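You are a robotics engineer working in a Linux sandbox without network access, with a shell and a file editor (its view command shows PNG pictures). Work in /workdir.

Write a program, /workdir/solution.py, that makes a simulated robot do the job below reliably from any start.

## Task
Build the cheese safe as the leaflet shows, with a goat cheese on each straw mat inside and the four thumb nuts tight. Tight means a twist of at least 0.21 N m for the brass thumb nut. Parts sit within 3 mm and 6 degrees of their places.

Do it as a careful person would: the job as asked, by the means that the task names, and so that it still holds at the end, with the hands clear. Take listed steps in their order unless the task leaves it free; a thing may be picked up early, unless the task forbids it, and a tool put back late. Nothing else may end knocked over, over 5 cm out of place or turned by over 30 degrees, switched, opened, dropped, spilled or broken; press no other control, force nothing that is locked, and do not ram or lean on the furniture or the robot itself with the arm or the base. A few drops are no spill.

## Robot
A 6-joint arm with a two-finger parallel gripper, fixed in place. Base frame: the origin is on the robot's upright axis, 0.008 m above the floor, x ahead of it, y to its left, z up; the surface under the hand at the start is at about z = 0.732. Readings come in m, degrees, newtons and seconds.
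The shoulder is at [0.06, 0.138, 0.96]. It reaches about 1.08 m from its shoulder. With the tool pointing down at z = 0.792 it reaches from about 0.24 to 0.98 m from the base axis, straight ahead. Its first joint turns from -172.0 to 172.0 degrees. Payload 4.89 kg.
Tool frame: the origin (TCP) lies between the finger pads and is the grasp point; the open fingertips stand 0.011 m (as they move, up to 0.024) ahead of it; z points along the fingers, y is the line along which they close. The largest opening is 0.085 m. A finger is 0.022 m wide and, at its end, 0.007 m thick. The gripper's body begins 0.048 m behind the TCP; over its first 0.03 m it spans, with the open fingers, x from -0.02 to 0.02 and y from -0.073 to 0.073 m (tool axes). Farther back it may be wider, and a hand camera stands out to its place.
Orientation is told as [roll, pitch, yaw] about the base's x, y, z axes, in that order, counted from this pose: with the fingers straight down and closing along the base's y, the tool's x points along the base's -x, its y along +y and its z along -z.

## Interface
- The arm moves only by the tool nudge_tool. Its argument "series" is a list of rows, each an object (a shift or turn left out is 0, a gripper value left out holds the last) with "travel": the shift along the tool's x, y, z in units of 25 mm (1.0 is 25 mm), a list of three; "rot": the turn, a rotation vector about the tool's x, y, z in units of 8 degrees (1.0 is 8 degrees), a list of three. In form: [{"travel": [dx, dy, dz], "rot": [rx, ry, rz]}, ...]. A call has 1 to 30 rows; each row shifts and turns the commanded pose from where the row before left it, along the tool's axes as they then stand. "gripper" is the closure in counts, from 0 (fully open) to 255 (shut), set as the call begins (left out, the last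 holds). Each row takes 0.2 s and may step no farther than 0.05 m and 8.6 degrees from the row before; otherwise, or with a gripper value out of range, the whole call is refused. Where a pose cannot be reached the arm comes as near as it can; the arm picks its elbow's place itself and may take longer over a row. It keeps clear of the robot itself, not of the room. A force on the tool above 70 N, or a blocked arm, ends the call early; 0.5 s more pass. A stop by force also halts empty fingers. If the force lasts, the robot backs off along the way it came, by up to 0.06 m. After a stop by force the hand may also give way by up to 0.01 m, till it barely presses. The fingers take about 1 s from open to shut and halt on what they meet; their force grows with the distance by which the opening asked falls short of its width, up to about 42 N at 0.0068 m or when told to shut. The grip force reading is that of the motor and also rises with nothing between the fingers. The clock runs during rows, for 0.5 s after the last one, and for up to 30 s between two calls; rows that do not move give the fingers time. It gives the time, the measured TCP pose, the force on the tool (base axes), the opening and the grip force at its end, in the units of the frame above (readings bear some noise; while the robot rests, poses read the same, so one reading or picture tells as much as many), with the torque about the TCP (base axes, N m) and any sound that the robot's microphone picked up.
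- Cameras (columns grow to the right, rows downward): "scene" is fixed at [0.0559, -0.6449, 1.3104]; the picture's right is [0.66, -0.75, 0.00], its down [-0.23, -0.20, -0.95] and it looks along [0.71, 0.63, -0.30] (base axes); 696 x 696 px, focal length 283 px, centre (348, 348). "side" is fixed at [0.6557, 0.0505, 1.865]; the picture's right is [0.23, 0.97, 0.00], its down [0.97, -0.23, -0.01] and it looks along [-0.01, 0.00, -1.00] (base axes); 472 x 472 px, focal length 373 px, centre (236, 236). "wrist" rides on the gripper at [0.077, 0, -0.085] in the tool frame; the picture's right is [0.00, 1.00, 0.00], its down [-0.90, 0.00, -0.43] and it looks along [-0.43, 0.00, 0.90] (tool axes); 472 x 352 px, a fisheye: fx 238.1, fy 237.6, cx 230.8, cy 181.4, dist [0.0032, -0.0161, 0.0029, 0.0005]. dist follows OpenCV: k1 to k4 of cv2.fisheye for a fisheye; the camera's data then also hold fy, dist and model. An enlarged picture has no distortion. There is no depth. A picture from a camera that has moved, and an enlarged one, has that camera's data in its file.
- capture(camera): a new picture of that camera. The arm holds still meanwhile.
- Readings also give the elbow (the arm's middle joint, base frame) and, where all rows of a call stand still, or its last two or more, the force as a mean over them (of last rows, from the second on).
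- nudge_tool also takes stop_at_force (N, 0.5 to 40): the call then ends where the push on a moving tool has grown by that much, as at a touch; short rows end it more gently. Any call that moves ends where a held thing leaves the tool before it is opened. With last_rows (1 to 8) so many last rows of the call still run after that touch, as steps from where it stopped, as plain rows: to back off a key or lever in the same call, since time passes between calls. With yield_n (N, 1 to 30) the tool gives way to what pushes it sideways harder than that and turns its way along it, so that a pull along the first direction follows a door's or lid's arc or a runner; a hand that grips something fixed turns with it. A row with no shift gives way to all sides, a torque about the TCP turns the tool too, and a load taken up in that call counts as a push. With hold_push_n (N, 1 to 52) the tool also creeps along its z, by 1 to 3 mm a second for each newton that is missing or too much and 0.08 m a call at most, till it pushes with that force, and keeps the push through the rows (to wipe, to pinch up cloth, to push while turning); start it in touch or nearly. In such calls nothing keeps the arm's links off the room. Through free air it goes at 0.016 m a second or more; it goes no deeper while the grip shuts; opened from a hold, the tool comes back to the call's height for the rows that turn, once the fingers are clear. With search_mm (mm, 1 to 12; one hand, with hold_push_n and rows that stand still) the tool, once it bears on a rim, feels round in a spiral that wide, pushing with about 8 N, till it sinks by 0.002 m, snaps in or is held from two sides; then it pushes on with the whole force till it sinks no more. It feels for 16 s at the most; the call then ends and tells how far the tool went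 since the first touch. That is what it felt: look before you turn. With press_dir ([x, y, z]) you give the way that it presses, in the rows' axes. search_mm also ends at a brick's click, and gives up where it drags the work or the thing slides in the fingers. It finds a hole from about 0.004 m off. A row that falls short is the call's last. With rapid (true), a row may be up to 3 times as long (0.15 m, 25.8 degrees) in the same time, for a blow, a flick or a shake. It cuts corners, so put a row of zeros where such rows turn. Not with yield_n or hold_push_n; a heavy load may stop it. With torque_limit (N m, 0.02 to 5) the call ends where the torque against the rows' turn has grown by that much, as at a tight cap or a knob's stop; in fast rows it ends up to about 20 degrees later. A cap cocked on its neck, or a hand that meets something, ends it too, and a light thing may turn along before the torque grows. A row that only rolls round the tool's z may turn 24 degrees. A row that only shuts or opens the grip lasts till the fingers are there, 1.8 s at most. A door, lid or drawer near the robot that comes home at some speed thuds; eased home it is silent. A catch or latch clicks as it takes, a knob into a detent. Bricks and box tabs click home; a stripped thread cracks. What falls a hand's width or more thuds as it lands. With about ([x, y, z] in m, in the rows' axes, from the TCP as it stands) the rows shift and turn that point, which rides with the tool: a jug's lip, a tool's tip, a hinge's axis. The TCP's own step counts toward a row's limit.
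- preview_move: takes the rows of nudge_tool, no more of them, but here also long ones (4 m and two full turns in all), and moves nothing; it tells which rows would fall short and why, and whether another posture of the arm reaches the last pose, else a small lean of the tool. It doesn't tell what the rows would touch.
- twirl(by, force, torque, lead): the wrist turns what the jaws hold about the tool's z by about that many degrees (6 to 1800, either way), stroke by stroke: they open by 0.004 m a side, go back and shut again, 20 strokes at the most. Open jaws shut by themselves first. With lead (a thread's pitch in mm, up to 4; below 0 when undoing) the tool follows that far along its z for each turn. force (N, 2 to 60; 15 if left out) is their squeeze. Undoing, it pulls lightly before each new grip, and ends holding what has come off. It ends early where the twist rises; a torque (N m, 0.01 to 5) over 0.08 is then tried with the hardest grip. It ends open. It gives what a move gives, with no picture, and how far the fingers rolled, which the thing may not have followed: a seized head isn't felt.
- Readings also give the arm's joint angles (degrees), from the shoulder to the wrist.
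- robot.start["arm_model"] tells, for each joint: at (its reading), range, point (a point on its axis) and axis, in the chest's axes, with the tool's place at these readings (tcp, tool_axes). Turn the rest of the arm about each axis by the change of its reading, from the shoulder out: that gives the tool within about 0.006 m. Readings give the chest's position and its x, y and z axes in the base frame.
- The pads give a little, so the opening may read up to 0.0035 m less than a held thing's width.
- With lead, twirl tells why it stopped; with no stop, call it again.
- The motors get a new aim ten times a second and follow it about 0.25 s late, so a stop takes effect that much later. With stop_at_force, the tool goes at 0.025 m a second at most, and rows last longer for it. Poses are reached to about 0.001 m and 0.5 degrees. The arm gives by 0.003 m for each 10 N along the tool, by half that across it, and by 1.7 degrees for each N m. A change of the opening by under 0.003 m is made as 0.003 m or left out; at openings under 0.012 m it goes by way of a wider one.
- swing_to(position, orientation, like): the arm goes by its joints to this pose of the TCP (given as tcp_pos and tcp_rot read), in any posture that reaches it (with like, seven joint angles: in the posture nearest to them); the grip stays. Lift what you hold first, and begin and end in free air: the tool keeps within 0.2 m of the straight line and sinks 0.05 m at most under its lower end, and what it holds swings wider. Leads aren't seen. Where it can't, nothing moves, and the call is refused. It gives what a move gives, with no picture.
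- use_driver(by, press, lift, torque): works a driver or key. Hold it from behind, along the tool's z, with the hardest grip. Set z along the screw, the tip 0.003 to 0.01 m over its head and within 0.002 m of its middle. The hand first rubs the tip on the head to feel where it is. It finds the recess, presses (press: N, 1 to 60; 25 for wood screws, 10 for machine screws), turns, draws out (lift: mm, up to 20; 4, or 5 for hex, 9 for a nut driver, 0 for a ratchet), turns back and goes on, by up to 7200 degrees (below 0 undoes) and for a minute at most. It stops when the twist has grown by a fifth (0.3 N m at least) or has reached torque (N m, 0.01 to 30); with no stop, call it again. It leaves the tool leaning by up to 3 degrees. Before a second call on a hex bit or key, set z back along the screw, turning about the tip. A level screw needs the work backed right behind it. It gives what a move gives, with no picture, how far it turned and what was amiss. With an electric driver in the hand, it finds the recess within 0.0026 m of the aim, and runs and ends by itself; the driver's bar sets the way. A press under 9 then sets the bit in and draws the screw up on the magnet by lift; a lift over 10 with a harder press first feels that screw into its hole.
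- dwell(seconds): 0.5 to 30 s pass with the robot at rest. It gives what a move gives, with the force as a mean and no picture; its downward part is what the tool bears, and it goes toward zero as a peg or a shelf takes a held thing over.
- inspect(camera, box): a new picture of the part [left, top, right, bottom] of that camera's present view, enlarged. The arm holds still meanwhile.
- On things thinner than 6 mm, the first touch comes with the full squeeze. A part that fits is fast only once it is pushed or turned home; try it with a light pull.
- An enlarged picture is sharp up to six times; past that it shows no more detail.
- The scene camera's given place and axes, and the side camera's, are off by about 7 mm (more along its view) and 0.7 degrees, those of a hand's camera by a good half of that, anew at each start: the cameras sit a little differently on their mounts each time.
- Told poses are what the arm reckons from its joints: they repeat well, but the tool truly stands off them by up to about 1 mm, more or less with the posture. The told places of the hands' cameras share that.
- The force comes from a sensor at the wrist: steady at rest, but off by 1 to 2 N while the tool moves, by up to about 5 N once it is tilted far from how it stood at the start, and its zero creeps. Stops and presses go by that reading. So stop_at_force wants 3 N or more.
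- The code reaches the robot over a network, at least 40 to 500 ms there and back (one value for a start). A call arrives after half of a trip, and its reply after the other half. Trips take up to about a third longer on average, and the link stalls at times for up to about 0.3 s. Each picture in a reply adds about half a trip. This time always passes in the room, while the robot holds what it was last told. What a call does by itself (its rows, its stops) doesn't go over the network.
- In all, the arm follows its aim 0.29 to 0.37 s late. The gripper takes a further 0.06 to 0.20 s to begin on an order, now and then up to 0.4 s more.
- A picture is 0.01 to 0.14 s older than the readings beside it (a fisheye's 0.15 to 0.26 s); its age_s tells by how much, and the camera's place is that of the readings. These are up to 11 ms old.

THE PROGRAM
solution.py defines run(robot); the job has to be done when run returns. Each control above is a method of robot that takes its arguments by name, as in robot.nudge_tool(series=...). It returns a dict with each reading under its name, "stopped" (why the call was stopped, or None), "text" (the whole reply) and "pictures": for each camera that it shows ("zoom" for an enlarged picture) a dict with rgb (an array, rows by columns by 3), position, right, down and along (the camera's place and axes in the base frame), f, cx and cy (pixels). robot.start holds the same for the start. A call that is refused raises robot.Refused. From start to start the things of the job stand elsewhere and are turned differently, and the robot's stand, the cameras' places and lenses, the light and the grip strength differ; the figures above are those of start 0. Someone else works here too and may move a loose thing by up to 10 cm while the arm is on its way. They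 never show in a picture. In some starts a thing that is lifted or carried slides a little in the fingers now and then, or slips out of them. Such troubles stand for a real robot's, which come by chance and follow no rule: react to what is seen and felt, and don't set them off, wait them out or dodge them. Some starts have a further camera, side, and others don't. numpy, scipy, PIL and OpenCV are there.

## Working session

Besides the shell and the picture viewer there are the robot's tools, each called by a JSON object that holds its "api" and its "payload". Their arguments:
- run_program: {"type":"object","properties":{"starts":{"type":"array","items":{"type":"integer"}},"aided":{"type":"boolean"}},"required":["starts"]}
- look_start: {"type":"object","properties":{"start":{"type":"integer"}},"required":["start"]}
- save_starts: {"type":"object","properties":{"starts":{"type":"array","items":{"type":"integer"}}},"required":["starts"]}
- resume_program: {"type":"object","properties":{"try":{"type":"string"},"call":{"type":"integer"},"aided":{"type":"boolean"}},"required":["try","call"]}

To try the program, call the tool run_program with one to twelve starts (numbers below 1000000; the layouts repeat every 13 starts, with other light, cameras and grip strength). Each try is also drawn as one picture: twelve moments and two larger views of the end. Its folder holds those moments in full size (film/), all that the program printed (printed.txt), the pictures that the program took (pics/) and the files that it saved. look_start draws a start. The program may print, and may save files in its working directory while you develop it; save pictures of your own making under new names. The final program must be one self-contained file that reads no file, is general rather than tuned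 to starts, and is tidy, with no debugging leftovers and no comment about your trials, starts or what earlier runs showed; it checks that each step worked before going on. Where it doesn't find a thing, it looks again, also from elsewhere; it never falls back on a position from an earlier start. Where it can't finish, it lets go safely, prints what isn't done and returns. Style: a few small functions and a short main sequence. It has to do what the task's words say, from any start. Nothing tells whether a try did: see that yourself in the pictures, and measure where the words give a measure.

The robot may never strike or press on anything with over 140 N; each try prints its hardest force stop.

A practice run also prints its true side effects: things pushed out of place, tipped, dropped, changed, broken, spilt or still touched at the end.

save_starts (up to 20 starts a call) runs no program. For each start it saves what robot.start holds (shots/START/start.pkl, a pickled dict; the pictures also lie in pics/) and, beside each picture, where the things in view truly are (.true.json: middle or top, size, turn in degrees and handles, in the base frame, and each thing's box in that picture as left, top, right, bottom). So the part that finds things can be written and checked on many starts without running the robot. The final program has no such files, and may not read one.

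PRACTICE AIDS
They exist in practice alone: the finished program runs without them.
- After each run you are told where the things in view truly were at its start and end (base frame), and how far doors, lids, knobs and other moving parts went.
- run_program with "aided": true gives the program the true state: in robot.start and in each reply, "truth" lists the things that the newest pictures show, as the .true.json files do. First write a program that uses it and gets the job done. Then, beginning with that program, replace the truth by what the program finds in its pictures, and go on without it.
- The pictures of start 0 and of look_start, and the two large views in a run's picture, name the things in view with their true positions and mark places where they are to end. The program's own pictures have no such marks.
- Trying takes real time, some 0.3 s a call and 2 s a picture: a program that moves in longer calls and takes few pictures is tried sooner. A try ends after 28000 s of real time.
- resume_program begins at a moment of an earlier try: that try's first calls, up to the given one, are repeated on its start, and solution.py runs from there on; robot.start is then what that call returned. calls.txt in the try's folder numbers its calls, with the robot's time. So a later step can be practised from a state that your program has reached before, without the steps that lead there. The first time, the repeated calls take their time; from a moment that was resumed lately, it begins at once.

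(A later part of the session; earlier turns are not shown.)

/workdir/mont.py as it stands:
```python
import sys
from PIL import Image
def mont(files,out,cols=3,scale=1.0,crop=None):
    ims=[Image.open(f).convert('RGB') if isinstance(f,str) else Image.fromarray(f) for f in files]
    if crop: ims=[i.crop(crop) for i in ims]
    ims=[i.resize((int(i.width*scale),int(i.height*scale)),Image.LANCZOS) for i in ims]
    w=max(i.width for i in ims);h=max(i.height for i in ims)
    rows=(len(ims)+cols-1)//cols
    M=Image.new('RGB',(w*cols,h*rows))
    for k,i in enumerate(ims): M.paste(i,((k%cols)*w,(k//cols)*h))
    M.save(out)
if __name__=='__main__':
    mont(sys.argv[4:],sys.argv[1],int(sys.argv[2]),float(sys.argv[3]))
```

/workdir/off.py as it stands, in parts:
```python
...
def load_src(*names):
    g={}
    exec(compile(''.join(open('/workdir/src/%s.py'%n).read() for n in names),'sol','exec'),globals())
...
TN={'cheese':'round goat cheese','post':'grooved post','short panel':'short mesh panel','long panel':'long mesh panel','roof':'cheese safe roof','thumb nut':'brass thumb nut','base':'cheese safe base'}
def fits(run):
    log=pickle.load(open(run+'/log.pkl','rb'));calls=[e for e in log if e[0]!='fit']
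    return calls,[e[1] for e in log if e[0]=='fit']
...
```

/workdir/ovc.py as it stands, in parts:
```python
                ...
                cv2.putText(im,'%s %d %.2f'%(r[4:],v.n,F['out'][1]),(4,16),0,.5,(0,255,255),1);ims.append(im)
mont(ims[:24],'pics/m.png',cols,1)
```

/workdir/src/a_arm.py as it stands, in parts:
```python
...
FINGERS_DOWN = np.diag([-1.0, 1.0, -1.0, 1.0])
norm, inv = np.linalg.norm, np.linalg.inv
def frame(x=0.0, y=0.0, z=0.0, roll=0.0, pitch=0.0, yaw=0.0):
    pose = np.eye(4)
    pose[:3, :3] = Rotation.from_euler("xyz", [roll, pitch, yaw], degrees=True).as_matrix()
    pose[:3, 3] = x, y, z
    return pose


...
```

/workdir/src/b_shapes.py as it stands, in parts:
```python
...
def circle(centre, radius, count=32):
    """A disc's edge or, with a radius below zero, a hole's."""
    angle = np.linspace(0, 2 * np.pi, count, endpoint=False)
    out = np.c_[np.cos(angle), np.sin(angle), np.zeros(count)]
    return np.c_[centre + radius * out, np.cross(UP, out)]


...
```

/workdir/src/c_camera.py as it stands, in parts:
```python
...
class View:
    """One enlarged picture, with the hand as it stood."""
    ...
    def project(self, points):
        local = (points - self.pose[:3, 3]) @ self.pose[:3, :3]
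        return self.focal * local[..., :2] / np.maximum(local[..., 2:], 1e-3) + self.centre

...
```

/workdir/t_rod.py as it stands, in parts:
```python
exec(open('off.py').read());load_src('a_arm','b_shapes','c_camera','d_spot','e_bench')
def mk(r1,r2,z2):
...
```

{"api": "run_program", "payload": {"starts": [1,2,6,7,9,11,12,3], "aided": true}}

```text
start 1: the program ran to its end; ended at 597 s after 303 calls; force stops 0; side effects: none; picture: runs/019_start1/film.png
truly, at the start (base frame, m): grooved post middle [0.496, 0.201, 0.798], turned -133.0 degrees; grooved post middle [0.701, 0.247, 0.798], turned -44.0 degrees; grooved post middle [0.649, 0.325, 0.798], turned 151.0 degrees; grooved post middle [0.547, 0.348, 0.798], turned 116.0 degrees; short mesh panel middle [0.824, 0.337, 0.806], turned -129.0 degrees; short mesh panel middle [0.857, 0.31, 0.806], turned -129.0 degrees; long mesh panel middle [0.89, 0.284, 0.806], turned -129.0 degrees; long mesh panel middle [0.923, 0.257, 0.806], turned -129.0 degrees; round goat cheese middle [0.89, 0.094, 0.759], turned 94.0 degrees; round goat cheese middle [0.433, -0.142, 0.759], turned -67.0 degrees; cheese safe roof middle [0.742, -0.191, 0.763], turned 152.0 degrees; brass thumb nut middle [0.478, 0.373, 0.751], turned 109.0 degrees; brass thumb nut middle [0.548, 0.281, 0.751], turned -64.0 degrees; brass thumb nut middle [0.801, 0.029, 0.751], turned -78.0 degrees; brass thumb nut middle [0.448, 0.1, 0.751], turned 158.0 degrees; cheese slate middle [0.545, -0.093, 0.746], turned -103.0 degrees
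truly, at the end (base frame, m): grooved post middle [0.631, 0.196, 0.817], turned -103.0 degrees; grooved post middle [0.701, 0.247, 0.798], turned -44.0 degrees; grooved post middle [0.649, 0.325, 0.798], turned 151.0 degrees; grooved post middle [0.594, 0.028, 0.817], turned -13.0 degrees; short mesh panel middle [0.752, 0.351, 0.761], turned -148.0 degrees; short mesh panel middle [0.807, 0.065, 0.762], turned 163.0 degrees; long mesh panel middle [0.879, 0.276, 0.806], turned -129.0 degrees; long mesh panel middle [0.833, 0.155, 0.815], turned -116.0 degrees; round goat cheese middle [0.668, 0.059, 0.777], turned 174.0 degrees; round goat cheese middle [0.685, 0.134, 0.777], turned -50.0 degrees; cheese safe roof middle [0.741, -0.192, 0.763], turned 152.0 degrees; brass thumb nut middle [0.486, 0.363, 0.751], turned -55.0 degrees; brass thumb nut middle [0.548, 0.281, 0.751], turned -64.0 degrees; brass thumb nut middle [0.801, 0.029, 0.751], turned -78.0 degrees; brass thumb nut middle [0.531, 0.163, 0.756], turned -166.0 degrees; leaflet middle [1.046, -0.083, 0.876], turned -111.0 degrees
Trying again: the post does not pass its brass angle.

start 2: the program ran to its end; ended at 742 s after 358 calls; force stops 0; side effects: none; picture: runs/019_start2/film.png
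truly, at the start (base frame, m): grooved post middle [0.487, 0.536, 0.798], turned -95.0 degrees; grooved post middle [0.398, 0.589, 0.798], turned 29.0 degrees; grooved post middle [0.326, 0.537, 0.798], turned -147.0 degrees; grooved post middle [0.542, 0.787, 0.798], turned 89.0 degrees; short mesh panel middle [0.574, 0.593, 0.805], turned -64.0 degrees; short mesh panel middle [0.61, 0.611, 0.805], turned -64.0 degrees; long mesh panel middle [0.647, 0.629, 0.805], turned -64.0 degrees; long mesh panel middle [0.684, 0.648, 0.805], turned -64.0 degrees; round goat cheese middle [0.397, 0.408, 0.759], turned -149.0 degrees; round goat cheese middle [0.386, 0.16, 0.759], turned 16.0 degrees; cheese safe roof middle [0.758, 0.14, 0.763], turned -157.0 degrees; brass thumb nut middle [0.268, 0.528, 0.752], turned 138.0 degrees; brass thumb nut middle [0.412, 0.497, 0.752], turned 109.0 degrees; brass thumb nut middle [0.733, 0.431, 0.752], turned 50.0 degrees; brass thumb nut middle [0.812, 0.436, 0.752], turned -27.0 degrees
truly, at the end (base frame, m): grooved post middle [0.65, 0.315, 0.815], turned 96.0 degrees; grooved post middle [0.523, 0.3, 0.815], turned 7.0 degrees; grooved post middle [0.504, 0.467, 0.815], turned -83.0 degrees; grooved post middle [0.631, 0.481, 0.815], turned -173.0 degrees; short mesh panel middle [0.499, 0.561, 0.747], turned -64.0 degrees; short mesh panel middle [0.662, 0.401, 0.764], turned 88.0 degrees; long mesh panel middle [0.657, 0.603, 0.805], turned -64.0 degrees; long mesh panel middle [0.697, 0.629, 0.805], turned -64.0 degrees; round goat cheese middle [0.584, 0.355, 0.777], turned -83.0 degrees; round goat cheese middle [0.574, 0.428, 0.777], turned 23.0 degrees; cheese safe roof middle [0.579, 0.316, 0.837], turned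 -82.0 degrees; brass thumb nut middle [0.268, 0.527, 0.752], turned 124.0 degrees; brass thumb nut middle [0.442, 0.694, 0.757], turned -106.0 degrees; brass thumb nut middle [0.733, 0.431, 0.752], turned 50.0 degrees; brass thumb nut middle [0.812, 0.436, 0.752], turned -27.0 degrees; cheese safe base middle [0.577, 0.391, 0.816], turned -83.0 degrees

start 6: the program ran to its end; ended at 751 s after 352 calls; force stops 0; side effects: none; picture: runs/019_start6/film.png
truly, at the start (base frame, m): grooved post middle [0.526, 0.13, 0.799], turned -135.0 degrees; grooved post middle [0.606, 0.253, 0.799], turned -10.0 degrees; grooved post middle [0.523, 0.368, 0.799], turned 139.0 degrees; grooved post middle [0.629, 0.394, 0.799], turned 62.0 degrees; short mesh panel middle [0.696, 0.327, 0.806], turned -105.0 degrees; short mesh panel middle [0.738, 0.316, 0.806], turned -105.0 degrees; long mesh panel middle [0.781, 0.304, 0.806], turned -105.0 degrees; long mesh panel middle [0.823, 0.292, 0.806], turned -105.0 degrees; round goat cheese middle [0.864, 0.035, 0.758], turned 144.0 degrees; round goat cheese middle [0.447, -0.235, 0.758], turned -150.0 degrees; cheese safe roof middle [0.742, -0.26, 0.762], turned 159.0 degrees; brass thumb nut middle [0.865, 0.226, 0.75], turned 141.0 degrees; brass thumb nut middle [0.493, 0.201, 0.75], turned 125.0 degrees; brass thumb nut middle [0.486, -0.066, 0.75], turned 4.0 degrees; brass thumb nut middle [0.573, 0.183, 0.75], turned 79.0 degrees
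truly, at the end (base frame, m): grooved post middle [0.633, 0.164, 0.818], turned -105.0 degrees; grooved post middle [0.721, -0.042, 0.818], turned 71.0 degrees; grooved post middle [0.589, -0.009, 0.818], turned -14.0 degrees; grooved post middle [0.766, 0.13, 0.818], turned 166.0 degrees; short mesh panel middle [0.702, 0.198, 0.798], turned -168.0 degrees; short mesh panel middle [0.739, 0.316, 0.806], turned -105.0 degrees; long mesh panel middle [0.783, 0.3, 0.806], turned -105.0 degrees; long mesh panel middle [0.813, 0.267, 0.806], turned -105.0 degrees; round goat cheese middle [0.668, 0.021, 0.777], turned -139.0 degrees; round goat cheese middle [0.687, 0.1, 0.777], turned -104.0 degrees; cheese safe roof middle [0.677, -0.078, 0.847], turned -131.0 degrees; brass thumb nut middle [0.865, 0.226, 0.75], turned 141.0 degrees; brass thumb nut middle [0.563, 0.156, 0.75], turned 87.0 degrees; brass thumb nut middle [0.63, 0.009, 0.769], turned 28.0 degrees; brass thumb nut middle [0.578, 0.196, 0.75], turned 86.0 degrees; cheese safe base middle [0.677, 0.061, 0.818], turned -104.0 degrees

start 7: the program ran to its end; ended at 875 s after 372 calls; force stops 0; side effects: none; picture: runs/019_start7/film.png
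truly, at the start (base frame, m): grooved post middle [0.419, 0.469, 0.791], turned -57.0 degrees; grooved post middle [0.35, 0.568, 0.791], turned 2.0 degrees; grooved post middle [0.367, 0.615, 0.791], turned -174.0 degrees; grooved post middle [0.38, 0.701, 0.791], turned 68.0 degrees; short mesh panel middle [0.489, 0.652, 0.798], turned -107.0 degrees; short mesh panel middle [0.526, 0.64, 0.798], turned -107.0 degrees; long mesh panel middle [0.563, 0.628, 0.798], turned -107.0 degrees; long mesh panel middle [0.6, 0.617, 0.798], turned -107.0 degrees; round goat cheese middle [0.72, 0.339, 0.755], turned 45.0 degrees; round goat cheese middle [0.377, 0.209, 0.755], turned -121.0 degrees; cheese safe roof middle [0.685, 0.167, 0.759], turned 77.0 degrees; brass thumb nut middle [0.318, 0.402, 0.748], turned -152.0 degrees; brass thumb nut middle [0.73, 0.554, 0.748], turned -53.0 degrees; brass thumb nut middle [0.372, 0.524, 0.748], turned 137.0 degrees; brass thumb nut middle [0.752, 0.427, 0.748], turned -51.0 degrees; cheese slate middle [0.496, 0.178, 0.744], turned -82.0 degrees
truly, at the end (base frame, m):

start 9: the program ran to its end; ended at 819 s after 384 calls; force stops 0; side effects: safe nut1 was dropped, not set down; safe nut0 was dropped, not set down; safe roof was dropped, not set down; picture: runs/019_start9/film.png
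truly, at the start (base frame, m): grooved post middle [0.524, 0.418, 0.793], turned -90.0 degrees; grooved post middle [0.417, 0.445, 0.793], turned -16.0 degrees; grooved post middle [0.423, 0.507, 0.793], turned 172.0 degrees; grooved post middle [0.427, 0.563, 0.793], turned 77.0 degrees; short mesh panel middle [0.577, 0.522, 0.8], turned -76.0 degrees; short mesh panel middle [0.617, 0.532, 0.8], turned -76.0 degrees; long mesh panel middle [0.657, 0.542, 0.8], turned -76.0 degrees; long mesh panel middle [0.698, 0.553, 0.8], turned -76.0 degrees; round goat cheese middle [0.387, 0.042, 0.754], turned 29.0 degrees; round goat cheese middle [0.481, 0.089, 0.758], turned -104.0 degrees; cheese safe roof middle [0.741, -0.06, 0.758], turned -142.0 degrees; brass thumb nut middle [0.469, 0.18, 0.747], turned -50.0 degrees; brass thumb nut middle [0.411, 0.184, 0.747], turned 83.0 degrees; brass thumb nut middle [0.753, 0.143, 0.747], turned -39.0 degrees; brass thumb nut middle [0.43, 0.356, 0.747], turned 124.0 degrees; cheese safe base middle [0.614, 0.253, 0.811], turned -91.0 degrees
truly, at the end (base frame, m): 
Trying again: the cheese has moved.
Trying again: the cheese has moved.

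start 11: the program ran to its end; ended at 722 s after 349 calls; force stops 0; side effects: none; picture: runs/019_start11/film.png
truly, at the start (base frame, m): grooved post middle [0.705, 0.322, 0.791], turned -84.0 degrees; grooved post middle [0.619, 0.316, 0.791], turned 16.0 degrees; grooved post middle [0.563, 0.325, 0.791], turned -161.0 degrees; grooved post middle [0.725, 0.41, 0.791], turned 68.0 degrees; short mesh panel middle [0.804, 0.297, 0.799], turned -95.0 degrees; short mesh panel middle [0.847, 0.293, 0.799], turned -95.0 degrees; long mesh panel middle [0.89, 0.29, 0.799], turned -95.0 degrees; long mesh panel middle [0.933, 0.286, 0.799], turned -95.0 degrees; round goat cheese middle [0.497, 0.055, 0.751], turned 178.0 degrees; round goat cheese middle [0.644, -0.119, 0.758], turned 109.0 degrees; cheese safe roof middle [0.893, -0.217, 0.755], turned 161.0 degrees; brass thumb nut middle [0.575, 0.017, 0.743], turned 103.0 degrees; brass thumb nut middle [0.458, 0.244, 0.743], turned 13.0 degrees; brass thumb nut middle [0.702, 0.271, 0.743], turned 157.0 degrees; brass thumb nut middle [0.667, -0.234, 0.743], turned 117.0 degrees
truly, at the end (base frame, m): grooved post middle [0.804, -0.001, 0.809], turned 86.0 degrees; grooved post middle [0.67, 0.008, 0.809], turned -4.0 degrees; grooved post middle [0.683, 0.184, 0.809], turned -94.0 degrees; grooved post middle [0.641, 0.441, 0.748], turned -137.0 degrees; short mesh panel middle [0.799, 0.286, 0.799], turned -95.0 degrees; short mesh panel middle [0.85, 0.287, 0.799], turned -95.0 degrees; long mesh panel middle [0.87, 0.178, 0.803], turned -50.0 degrees; long mesh panel middle [0.975, 0.169, 0.737], turned -135.0 degrees; round goat cheese middle [0.746, 0.13, 0.769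], turned 175.0 degrees; round goat cheese middle [0.741, 0.051, 0.769], turned 44.0 degrees; cheese safe roof middle [0.767, 0.102, 0.845], turned -124.0 degrees; brass thumb nut middle [0.574, 0.016, 0.743], turned 122.0 degrees; brass thumb nut middle [0.506, 0.248, 0.748], turned 11.0 degrees; brass thumb nut middle [0.702, 0.271, 0.743], turned 157.0 degrees; brass thumb nut middle [0.667, -0.234, 0.743], turned 117.0 degrees; cheese safe base middle [0.744, 0.091, 0.81], turned -94.0 degrees

start 12: the program ran to its end; ended at 695 s after 344 calls; force stops 0; side effects: none; picture: runs/019_start12/film.png
truly, at the start (base frame, m): grooved post middle [0.569, 0.391, 0.786], turned -82.0 degrees; grooved post middle [0.578, 0.451, 0.786], turned 6.0 degrees; grooved post middle [0.496, 0.439, 0.786], turned 177.0 degrees; grooved post middle [0.563, 0.606, 0.786], turned 117.0 degrees; short mesh panel middle [0.657, 0.459, 0.794], turned -61.0 degrees; short mesh panel middle [0.694, 0.48, 0.794], turned -61.0 degrees; long mesh panel middle [0.731, 0.5, 0.794], turned -61.0 degrees; long mesh panel middle [0.769, 0.521, 0.794], turned -61.0 degrees; round goat cheese middle [0.494, 0.127, 0.747], turned -38.0 degrees; round goat cheese middle [0.496, 0.215, 0.747], turned -113.0 degrees; cheese safe roof middle [0.809, -0.071, 0.751], turned -74.0 degrees; brass thumb nut middle [0.549, 0.286, 0.739], turned 10.0 degrees; brass thumb nut middle [0.489, 0.385, 0.739], turned 52.0 degrees; brass thumb nut middle [0.54, -0.001, 0.739], turned -170.0 degrees; brass thumb nut middle [0.832, 0.257, 0.739], turned 67.0 degrees
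truly, at the end (base frame, m): grooved post middle [0.639, 0.151, 0.805], turned 7.0 degrees; grooved post middle [0.77, 0.165, 0.805], turned 96.0 degrees; grooved post middle [0.619, 0.321, 0.805], turned -84.0 degrees; grooved post middle [0.595, 0.523, 0.744], turned 4.0 degrees; short mesh panel middle [0.656, 0.468, 0.794], turned -61.0 degrees; short mesh panel middle [0.67, 0.266, 0.792], turned 7.0 degrees; long mesh panel middle [0.737, 0.498, 0.794], turned -61.0 degrees; long mesh panel middle [0.769, 0.396, 0.777], turned -6.0 degrees; round goat cheese middle [0.689, 0.282, 0.765], turned 29.0 degrees; round goat cheese middle [0.698, 0.205, 0.765], turned 134.0 degrees; cheese safe roof middle [0.725, 0.162, 0.9], turned 52.0 degrees; brass thumb nut middle [0.549, 0.286, 0.739], turned 33.0 degrees; brass thumb nut middle [0.489, 0.385, 0.739], turned 52.0 degrees; brass thumb nut middle [0.54, -0.002, 0.739], turned -166.0 degrees; brass thumb nut middle [0.832, 0.257, 0.739], turned 67.0 degrees; leaflet middle [1.016, 0.366, 0.863], turned -75.0 degrees

start 3: the program ran to its end; ended at 544 s after 260 calls; force stops 0; side effects: safe nut1 on the floor; safe cheese1 broken; picture: runs/019_start3/film.png
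truly, at the start (base frame, m): grooved post middle [0.515, 0.444, 0.797], turned -56.0 degrees; grooved post middle [0.428, 0.454, 0.797], turned 28.0 degrees; grooved post middle [0.384, 0.519, 0.797], turned -171.0 degrees; grooved post middle [0.463, 0.565, 0.797], turned 102.0 degrees; short mesh panel middle [0.597, 0.501, 0.805], turned -72.0 degrees; short mesh panel middle [0.638, 0.514, 0.805], turned -72.0 degrees; long mesh panel middle [0.68, 0.527, 0.805], turned -72.0 degrees; long mesh panel middle [0.721, 0.541, 0.805], turned -72.0 degrees; round goat cheese middle [0.455, 0.042, 0.757], turned 120.0 degrees; round goat cheese middle [0.337, 0.171, 0.757], turned -42.0 degrees; cheese safe roof middle [0.73, -0.068, 0.761], turned -81.0 degrees; brass thumb nut middle [0.775, 0.347, 0.749], turned 168.0 degrees; brass thumb nut middle [0.403, 0.308, 0.749], turned -175.0 degrees; brass thumb nut middle [0.429, 0.243, 0.749], turned 12.0 degrees; brass thumb nut middle [0.782, 0.26, 0.749], turned 31.0 degrees; cheese slate middle [0.547, 0.068, 0.744], turned -85.0 degrees
truly, at the end (base frame, m): grooved post middle [0.515, 0.444, 0.797], turned -56.0 degrees; grooved post middle [0.428, 0.454, 0.797], turned 28.0 degrees; grooved post middle [0.384, 0.519, 0.797], turned -171.0 degrees; grooved post middle [0.463, 0.565, 0.797], turned 102.0 degrees; short mesh panel middle [0.597, 0.499, 0.805], turned -72.0 degrees; short mesh panel middle [0.601, 0.353, 0.789], turned -109.0 degrees; long mesh panel middle [0.678, 0.521, 0.805], turned -72.0 degrees; long mesh panel middle [0.785, 0.248, 0.761], turned 82.0 degrees; round goat cheese middle [0.658, 0.307, 0.784], turned -16.0 degrees; round goat cheese middle [0.579, 0.369, 0.773], turned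 -130.0 degrees; cheese safe roof middle [0.719, -0.038, 0.761], turned -66.0 degrees; brass thumb nut middle [0.775, 0.347, 0.749], turned 168.0 degrees; brass thumb nut middle [0.217, 0.75, 0.014], turned -91.0 degrees; brass thumb nut middle [0.454, 0.228, 0.752], turned -38.0 degrees; brass thumb nut middle [0.781, 0.26, 0.749], turned 31.0 degrees; cheese slate middle [0.547, 0.068, 0.744], turned -85.0 degrees
Trying again: the cheese has moved.
Trying again: a part slipped out of the fingers.
Trying again: no loose cheese is to be seen.
```

```bash
cd /workdir; cat > drops.py <<'E'
def drop_cases(pattern):
    out=[]
    for run in sorted(glob.glob(pattern)):
        calls,FS=fits(run)
        for l in open(run+'/dev.txt'):
            if ' AROUND ' in l:
                n=int(l.split('/')[0]);w=l.split();tag=w[2].replace('_',' ');point=np.array(eval(l[l.index('['):l.index(']')+1]))
                base,mm,mount,known=pickle.loads(bytes.fromhex(w[-1]))
                ns=[k for k in range(n,0,-1) if calls[k][0]=='inspect'][:4][::-1]
                T={}
                for k in ns:
                    for t in calls[k][2].get('truth') or []:
                        if t['name']==TN[tag]: T[tuple(t['centre'])]=t
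                out.append(dict(run=run,n=n,tag=tag,point=point,base=base,mm=mm,mount=mount,known=known,ns=ns,calls=calls,truth=list(T.values())))
    return out
def case_views(c):
    V=[]
    for n in c['ns']:
        p=dict(c['calls'][n][2]['pictures']['zoom']);p['rgb']=np.array(Image.open(c['run']+'/z%03d.jpg'%n).convert('RGB'))
        r=c['calls'][n-1][2];v=View(p,c['mount'],frame(*r['tcp_pos'],*r['tcp_rot'])@FINGERS_DOWN,r['grip_width']);v.n=n;V.append(v)
    return V
E
python3 - <<'E'
exec(open('off.py').read());load_src('a_arm','b_shapes','c_camera','d_spot');exec(open('drops.py').read())
from mont import mont
C=drop_cases('runs/019_*');ims=[];seen=set()
for i,c in enumerate(C):
    new=[t for t in c['truth'] if t['tilt']>4 and (c['run'],t['name'],tuple(np.round(t['centre'],2))) not in seen]
    for t in c['truth']: seen.add((c['run'],t['name'],tuple(np.round(t['centre'],2))))
    print(i,c['run'][9:],c['tag'][:5],[(t['tilt'],round(1e3*norm(np.array(t['centre'])[:2]-c['point'][:2]))) for t in new],end='; ')
    if new and c['tag']!='thumb nut':
        v=case_views(c)[0];im=v.rgb.astype(np.uint8).copy();cv2.circle(im,tuple(int(x) for x in v.project(np.array(new[0]['centre']))),5,(0,0,255),-1)
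        im=cv2.resize(im,(300,300*im.shape[0]//im.shape[1]),interpolation=cv2.INTER_AREA);cv2.putText(im,'%d %s %d'%(i,c['tag'],new[0]['tilt']),(4,16),0,.5,(0,255,255),2);ims.append(im)
print(v.rgb.shape,v.focal,c['truth'][0])
mont(ims,'pics/m.png',5,1)
E
```

```text
0 start1 short []; 1 start1 short [(102, 315), (83, 135)]; 2 start1 long  []; 3 start1 long  [(27, 103)]; 4 start1 thumb [(90, 106)]; 5 start1 thumb [(180, 170)]; 6 start1 roof []; 7 start11 post [(90, 153)]; 8 start11 short []; 9 start11 short []; 10 start11 long  [(20, 123)]; 11 start11 long  [(105, 91)]; 12 start11 thumb [(90, 150)]; 13 start11 thumb []; 14 start11 roof [(36, 26)]; 15 start12 post [(90, 26)]; 16 start12 short []; 17 start12 short [(45, 112)]; 18 start12 long  []; 19 start12 long  [(36, 122)]; 20 start12 thumb []; 21 start12 thumb []; 22 start12 roof []; 23 start2 short [(90, 73)]; 24 start2 short [(90, 76)]; 25 start2 long  []; 26 start2 long  []; 27 start2 thumb []; 28 start2 thumb [(90, 401)]; 29 start2 roof [(50, 75)]; 30 start3 short []; 31 start3 short [(62, 88)]; 32 start3 long  []; 33 start3 long  [(90, 129)]; 34 start3 thumb [(41, 166)]; 35 start3 thumb [(90, 648)]; 36 start3 roof []; 37 start6 short []; 38 start6 short []; 39 start6 long  []; 40 start6 long  []; 41 start6 thumb [(180, 156)]; 42 start6 thumb []; 43 start6 roof [(62, 114)]; 44 start7 short [(109, 64)]; 45 start7 short []; 46 start7 long  []; 47 start7 long  [(24, 134)]; 48 start7 thumb []; 49 start7 thumb []; 50 start7 roof []; 51 start9 short [(92, 40)]; 52 start9 short []; 53 start9 long  []; 54 start9 long  [(80, 165)]; 55 start9 thumb [(90, 138)]; 56 start9 thumb []; 57 start9 roof []; Traceback (most recent call last):
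  File "<stdin>", line 11, in <module>
IndexError: list index out of range
```

View /workdir/pics/m.png

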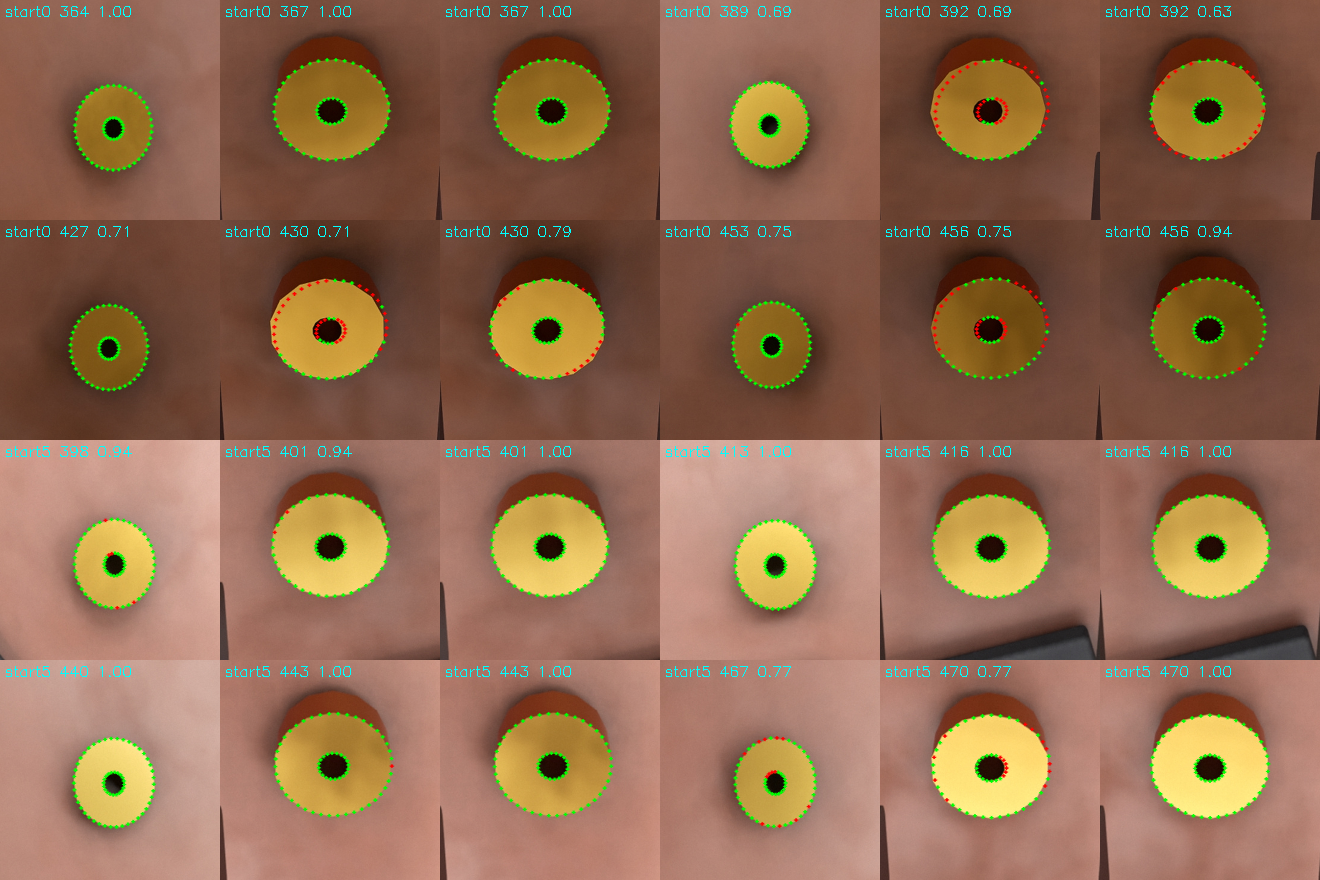

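```bash
cd /workdir && ls && cat build.sh && wc -l src/* && cat src/a_arm.py src/b_shapes.py
```

```text
__pycache__
ba0.py
build.sh
drops.py
ed.py
lib0.py
meas.py
meas2.py
meas3.py
mont.py
off.py
ov.py
ovc.py
pics
runs
shots
show.sh
solution.py
src
src_v1
start0
t_base.py
t_plan.py
t_plan2.py
t_q.py
t_q2.py
t_rod.py
t_spot.py
vis0.py
x9.pkl
#!/bin/bash
cd /workdir
if [ "$1" = final ]; then cat src/[a-g]_*.py | grep -v '^ *LOG(' > solution.py; else cat src/[a-g]_*.py $1 src/z_dev.py > solution.py; fi
python3 -m py_compile solution.py && wc -l solution.py
  187 src/a_arm.py
  163 src/b_shapes.py
  162 src/c_camera.py
   49 src/d_spot.py
   21 src/dev_head.py
  199 src/e_bench.py
  242 src/f_work.py
  392 src/old_core.py
   29 src/x_drop.py
   10 src/x_hand.py
   18 src/x_q.py
   23 src/x_survey.py
   50 src/z_dev.py
 1545 total
"""Builds the cheese safe: cheeses, posts, short panels, long panels, roof, thumb nuts.

Everything is measured in enlarged pictures of the wrist camera, by fitting the parts' outlines
to their edges. Poses are 4 x 4 frames in metres. A part's frame lies in the middle of its top
face. Shapes are given in kit millimetres, whose true length is measured on the base.
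"""
from dataclasses import dataclass
from functools import partial
from itertools import product
from typing import Callable

import cv2
import numpy as np
from scipy import ndimage
from scipy.spatial import ConvexHull
from scipy.spatial.transform import Rotation


class Trouble(Exception):
    """A step did not work."""


class Dropped(Trouble):
    """What the hand held has left it."""


# ---------------------------------------------------------------- frames

UP = np.array([0.0, 0.0, 1.0])
FINGERS_DOWN = np.diag([-1.0, 1.0, -1.0, 1.0])
norm, inv = np.linalg.norm, np.linalg.inv


def frame(x=0.0, y=0.0, z=0.0, roll=0.0, pitch=0.0, yaw=0.0):
    pose = np.eye(4)
    pose[:3, :3] = Rotation.from_euler("xyz", [roll, pitch, yaw], degrees=True).as_matrix()
    pose[:3, 3] = x, y, z
    return pose


def twist(shift, rotvec):
    pose = np.eye(4)
    pose[:3, :3] = cv2.Rodrigues(np.array(rotvec, float))[0]
    pose[:3, 3] = shift
    return pose


def apply(pose, points):
    return np.asarray(points) @ pose[:3, :3].T + pose[:3, 3]


def unit(v):
    return v / (norm(v, axis=-1, keepdims=True) + 1e-12)


def raised(pose, height):
    return frame(z=height) @ pose


def yaw_of(pose):
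    return np.degrees(np.arctan2(pose[1, 0], pose[0, 0]))


def turn_between(a, b):
    """The rotation vector from pose a to pose b, in a's axes and in degrees."""
    return Rotation.from_matrix(a[:3, :3].T @ b[:3, :3]).as_rotvec(degrees=True)


def gap(a, b):
    return norm(a[:3, 3] - b[:3, 3])


# ---------------------------------------------------------------- the arm

SHOULDER = np.array([0.06, 0.0, 0.96])
HAND_LENGTH, WRIST_LINK, WRIST_SIDE = 0.2423, 0.1, 0.1327
MAX_STRETCH, MAX_ROLL = 0.808, 165.0
MAX_OPENING = 0.085


def wrist_axes(position, axis):
    """The tool's axes with the last joint at zero, and the places of the three wrist joints."""
    wrist = position - HAND_LENGTH * axis
    x, y, _ = wrist - SHOULDER
    pan = np.arctan2(y, x) - np.arcsin(min(1.0, WRIST_SIDE / np.hypot(x, y)))
    side = np.array([-np.sin(pan), np.cos(pan), 0.0])
    link = unit(np.cross(axis, side))
    joints = np.cumsum([wrist, -WRIST_LINK * link, -WRIST_SIDE * side], axis=0)
    return np.c_[-link, np.cross(link, axis), axis], joints


def posture(pose):
    """The arm's stretch (m) and the angle of its last joint (degrees) at a tool pose."""
    axes, joints = wrist_axes(pose[:3, 3], pose[:3, 2])
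    x, y, _ = pose[:3, 0] @ axes
    return norm(joints[2] - SHOULDER), np.degrees(np.arctan2(y, x))


def tool_pose(position, axis=-UP, roll=0.0):
    pose = frame(*position)
    pose[:3, :3] = wrist_axes(pose[:3, 3], axis)[0]
    return pose @ frame(yaw=roll)


def reachable(pose):
    stretch, roll = posture(pose)
    return 0.16 < stretch <= MAX_STRETCH and abs(roll) <= MAX_ROLL


def within_reach(pose, pivot=None):
    """The pose, leant about a pivot as far as the arm needs in order to reach it."""
    pivot = pose[:3, 3] if pivot is None else pivot
    lean = twist(pivot, 0.01 * unit(np.cross(pivot - SHOULDER, UP))) @ frame(*-pivot)
    for _ in range(90):
        if posture(pose)[0] <= MAX_STRETCH + 0.003:
            break
        pose = lean @ pose
    return pose


def rows_between(a, b, step):
    """Rows for a straight move in which the last joint turns evenly, clear of its ends."""
    roll_a, roll_b = posture(a)[1], posture(b)[1]
    count = int(max(gap(a, b) / step, abs(roll_b - roll_a) / 12)) + 1
    while True:
        way = [within_reach(tool_pose(mix[:3, 3], unit(mix[:3, 2]), roll)) for mix, roll in
               zip(np.linspace(a, b, count + 1), np.linspace(roll_a, roll_b, count + 1))]
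        way = [a] + way[1:-1] + [b]
        rows = [{"travel": ((inv(p) @ q)[:3, 3] / 0.025).tolist(),
                 "rot": (turn_between(p, q) / 8).tolist()} for p, q in zip(way, way[1:])]
        if max(norm(row["rot"]) for row in rows) <= 1.05 or count > 200:
            return rows
        count += 1 + count // 8


class Arm:
    """Moves the tool and keeps the newest readings."""

    def __init__(self, robot):
        self.robot = robot
        self.note(robot.start)

    def note(self, reply):
        self.pose = frame(*reply["tcp_pos"], *reply["tcp_rot"]) @ FINGERS_DOWN
        self.force, self.moment = np.array(reply["force"]), np.array(reply["moment"])
        self.opening, self.squeeze = reply["grip_width"], reply["gripper_force"]
        if "left the tool" in (reply.get("stopped") or ""):
            raise Dropped("a part slipped out of the fingers")
        return reply

    def move(self, *poses, step=0.04, **options):
        """Goes through the poses and comes to rest. Tells whether nothing stopped it."""
        way = (self.pose,) + poses
        rows = [row for a, b in zip(way, way[1:]) for row in rows_between(a, b, step) + [{}]]
        rows.append({})
        for first in range(0, len(rows), 30):
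            reply = self.note(self.robot.nudge_tool(series=rows[first:first + 30], **options))
            if reply["stopped"]:
                return False
        return True

    def travel(self, goal, height):
        """Goes to a pose by way of the free air above a height."""
        ends = [within_reach(raised(p, max(0.0, height - p[2, 3]))) for p in (self.pose, goal)]
        if not self.move(*ends, goal):
            raise Trouble("the arm was stopped on its way")

    def edge_toward(self, goal, tip):
        """A damped step that brings a point of the tool's frame toward its place at the goal.

        The joints stick and slip, so the tool's lean is left as it is."""
        here, there = apply(self.pose, tip), apply(goal, tip)
        yaw = self.pose[2, :3] @ turn_between(self.pose, goal)
        aim = here + (there - here) * [0.7, 0.7, 1.0]
        self.move(frame(*aim, yaw=0.7 * yaw) @ frame(*-here) @ self.pose, step=0.003)

    def lower(self, depth, step, force):
        """Feels its way straight down. Tells whether it got there without a touch."""
        before = self.force[2]
        free = self.move(raised(self.pose, -depth), step=step, stop_at_force=force)
        return free and self.force[2] - before < force

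    def jaws(self, opening):
        counts = int(np.clip(round(255 * (1 - opening / MAX_OPENING)), 0, 255))
        self.note(self.robot.nudge_tool(series=[{}], gripper=counts))


# ---------------------------------------------------------------- the parts' shapes
# An outline is an array of edge points with their tangents, as seen from a point `eye`.
# The tangents keep the part on their left.

CORNERS = np.array([[1, 1], [-1, 1], [-1, -1], [1, -1]])
RODS = CORNERS * [85.0, 65.0]
SLAB, ROD_TOP, MAT_X, MAT_RADIUS = 18.0, 129.5, 38.0, 30.9
POST_HEIGHT, PANEL_HEIGHT, RACK_FLOOR, ROOF_THICKNESS = 110.0, 109.0, 8.0, 10.0
POST_SECTION = np.array([[-13, -13], [13, -13], [13, -3.65], [7, -3.65], [7, 3.65], [13, 3.65],
                         [13, 13], [3.65, 13], [3.65, 7], [-3.65, 7], [-3.65, 13], [-13, 13]])
CHEESE_RINGS = (0, 21.0), (-2.5, 23.4), (-16, 25.15), (-29.5, 23.4), (-32, 21.0)


def circle(centre, radius, count=32):
    """A disc's edge or, with a radius below zero, a hole's."""
    angle = np.linspace(0, 2 * np.pi, count, endpoint=False)
    out = np.c_[np.cos(angle), np.sin(angle), np.zeros(count)]
    return np.c_[centre + radius * out, np.cross(UP, out)]


def line(a, b, count=8):
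    a, b = np.array(a, float), np.array(b, float)
    return np.c_[np.linspace(a, b, count + 2)[1:-1], np.tile(unit(b - a), (count, 1))]


def sides(corners):
    return zip(corners, np.roll(corners, -1, axis=0))


def rounded(edges, radius, eye):
    """The silhouette of round bars that run along the edges."""
    out = unit(np.cross(edges[:, 3:], eye - edges[:, :3]))
    return np.c_[edges[:, :3] + radius * out, edges[:, 3:]]


def facing(edges, eye):
    """How squarely the wall under each level edge faces the eye, from -1 to 1."""
    return (unit(eye - edges[:, :3]) * np.cross(edges[:, 3:], UP)).sum(1)


def prism(corners, top, foot, eye):
    """The rim of an upright prism's top, and the edges of the outer walls that face the eye."""
    edges = []
    for a, b in sides(corners):
        count = int(1.7 * np.sqrt(norm(b - a)))
        sill = line([*a, foot], [*b, foot], count)
        outer = ((corners - a) @ np.cross(sill[0, 3:], UP)[:2] < 0.01).all()
        shown = outer and facing(sill, eye).min() > 0.08
        if shown or eye[2] > top:
            edges.append(line([*a, top], [*b, top], count))
        if shown:
            edges += [sill] + [line([*c, top], [*c, foot], int(top - foot) // 12) for c in (a, b)]
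    return np.vstack(edges)


def slab_outline(eye):
    rim = np.vstack([line([*a, -2], [*b, -2], 40) for a, b in sides(CORNERS * [106, 86])])
    return rounded(rim[facing(rim, eye) < -0.01], 2.0, eye)


def slab_and_mats(eye):
    mats = [circle([x, 0, 0], -MAT_RADIUS, 48) for x in (-MAT_X, MAT_X)]
    return np.vstack([slab_outline(eye)] + mats)


def base_outline(eye):
    rods = [rounded(line([*rod, a], [*rod, b]), 2.85, eye)
            for rod in RODS for a, b in ((20, 120), (120, 20))]
    return np.vstack([slab_and_mats(eye)] + rods)


def rod_outline(eye):
    """The bevelled tip of a rod, from above."""
    rim = circle([0, 0, -1], 3.0, 36)
    return np.vstack([circle([0, 0, 0], 2.0, 36), rim[facing(rim, eye) < 0.03]])


def cheese_outline(eye):
    rings = np.vstack([circle([0, 0, z], radius, 64) for z, radius in CHEESE_RINGS])
    rays = rings[:, :3] - eye
    return rings[ConvexHull(rays[:, :2] / rays[:, 2:]).vertices]


def post_outline(eye):
    return np.vstack([prism(POST_SECTION, 0, -POST_HEIGHT, eye), circle([0, 0, 0], -3.62, 20)])


def panel_outline(length, eye):
    return prism(CORNERS * [length / 2, 3.0], 0, -PANEL_HEIGHT, eye)


def roof_outline(eye):
    return np.vstack([prism(CORNERS * [104, 84], 0, -ROOF_THICKNESS, eye)]
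                     + [circle([*rod, 0], -3.9, 12) for rod in RODS])


def nut_outline(eye):
    return np.vstack([circle([0, 0, 0], 12.85, 42), circle([0, 0, 0], -3.3, 20)])


@dataclass(frozen=True)
class Kind:
    name: str
    outline: Callable
    size: tuple
    symmetry: int           # it looks the same after so many degrees about its z
    pinch: tuple = ()       # where to grip it: how far toward the camera, and its z
    width: float = 0.0      # between the pads
    entry: float = 0.0      # how high above its place it meets its rod or grooves
    floor: float = 0.0      # how high above the table it is laid out
    tint: tuple = (-1, 3, -1)   # a mix of red, green and blue in which it outshines the table


ROUND = 30
BASE = Kind("base", slab_and_mats, (216, 176, SLAB), 180, tint=(0, 0, 1))
ROD = Kind("rod", rod_outline, (6, 6, ROD_TOP), ROUND)
CHEESE = Kind("cheese", cheese_outline, (50.3, 50.3, 32), ROUND, (0, -12), 50.3)
POST = Kind("post", post_outline, (26, 26, POST_HEIGHT), 360, (0, -20), 26, ROD_TOP)
SHORT_PANEL = Kind("short panel", partial(panel_outline, 114.5), (114.5, 6, PANEL_HEIGHT), 180,
                   (5, -14), 6, POST_HEIGHT, RACK_FLOOR)
LONG_PANEL = Kind("long panel", partial(panel_outline, 154.5), (154.5, 6, PANEL_HEIGHT), 180,
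                  (25, -14), 6, POST_HEIGHT, RACK_FLOOR)
ROOF = Kind("roof", roof_outline, (208, 168, ROOF_THICKNESS), 180, (0, 18), 13.5,
            ROD_TOP - POST_HEIGHT)
PANELS = SHORT_PANEL, LONG_PANEL
NUT = Kind("thumb nut", nut_outline, (25.7, 25.7, 17), ROUND, (0, 0), 25.4)


@dataclass(eq=False)
class Part:
    kind: Kind
    pose: np.ndarray

    def corners(self, mm):
        box = np.array(list(product((-0.5, 0.5), (-0.5, 0.5), (0, -1))))
        return apply(self.pose, box * self.kind.size * mm)

    def distance(self, points, mm):
        """How far points lie outside of the part's box or drum."""
        half = np.array(self.kind.size) * mm / 2
        local = abs(apply(inv(self.pose), points) + half * UP)
        if self.kind.symmetry == ROUND:
            local = np.c_[norm(local[:, :2], axis=1), 0 * local[:, 1], local[:, 2]]
        return norm(np.maximum(local - half, 0), axis=1)


@dataclass
class Seat:
    """Where a part belongs on the base (x, y, z, yaw), and the corners that it is set by."""
    kind: Kind
    place: tuple
    corners: tuple


POST_SEATS = [Seat(POST, (*RODS[k], POST_HEIGHT, 180 + 90 * k), (k - 2, k)) for k in range(4)]
SEATS = ([Seat(CHEESE, (side * MAT_X, 0, CHEESE.size[2]), (0, 2)) for side in (1, -1)]
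         + POST_SEATS
         + [Seat(kind, (*(RODS[k] + RODS[k - 1]) / 2, PANEL_HEIGHT, 90 + 90 * k), (k - 1, k))
            for kind, k in ((SHORT_PANEL, 0), (SHORT_PANEL, 2), (LONG_PANEL, 1), (LONG_PANEL, 3))]
         + [Seat(ROOF, (0, 0, POST_HEIGHT + ROOF_THICKNESS), (0, 1, 2, 3))]
         + [Seat(NUT, (*RODS[k], ROD_TOP + NUT.size[2]), (k,)) for k in range(4)])
```

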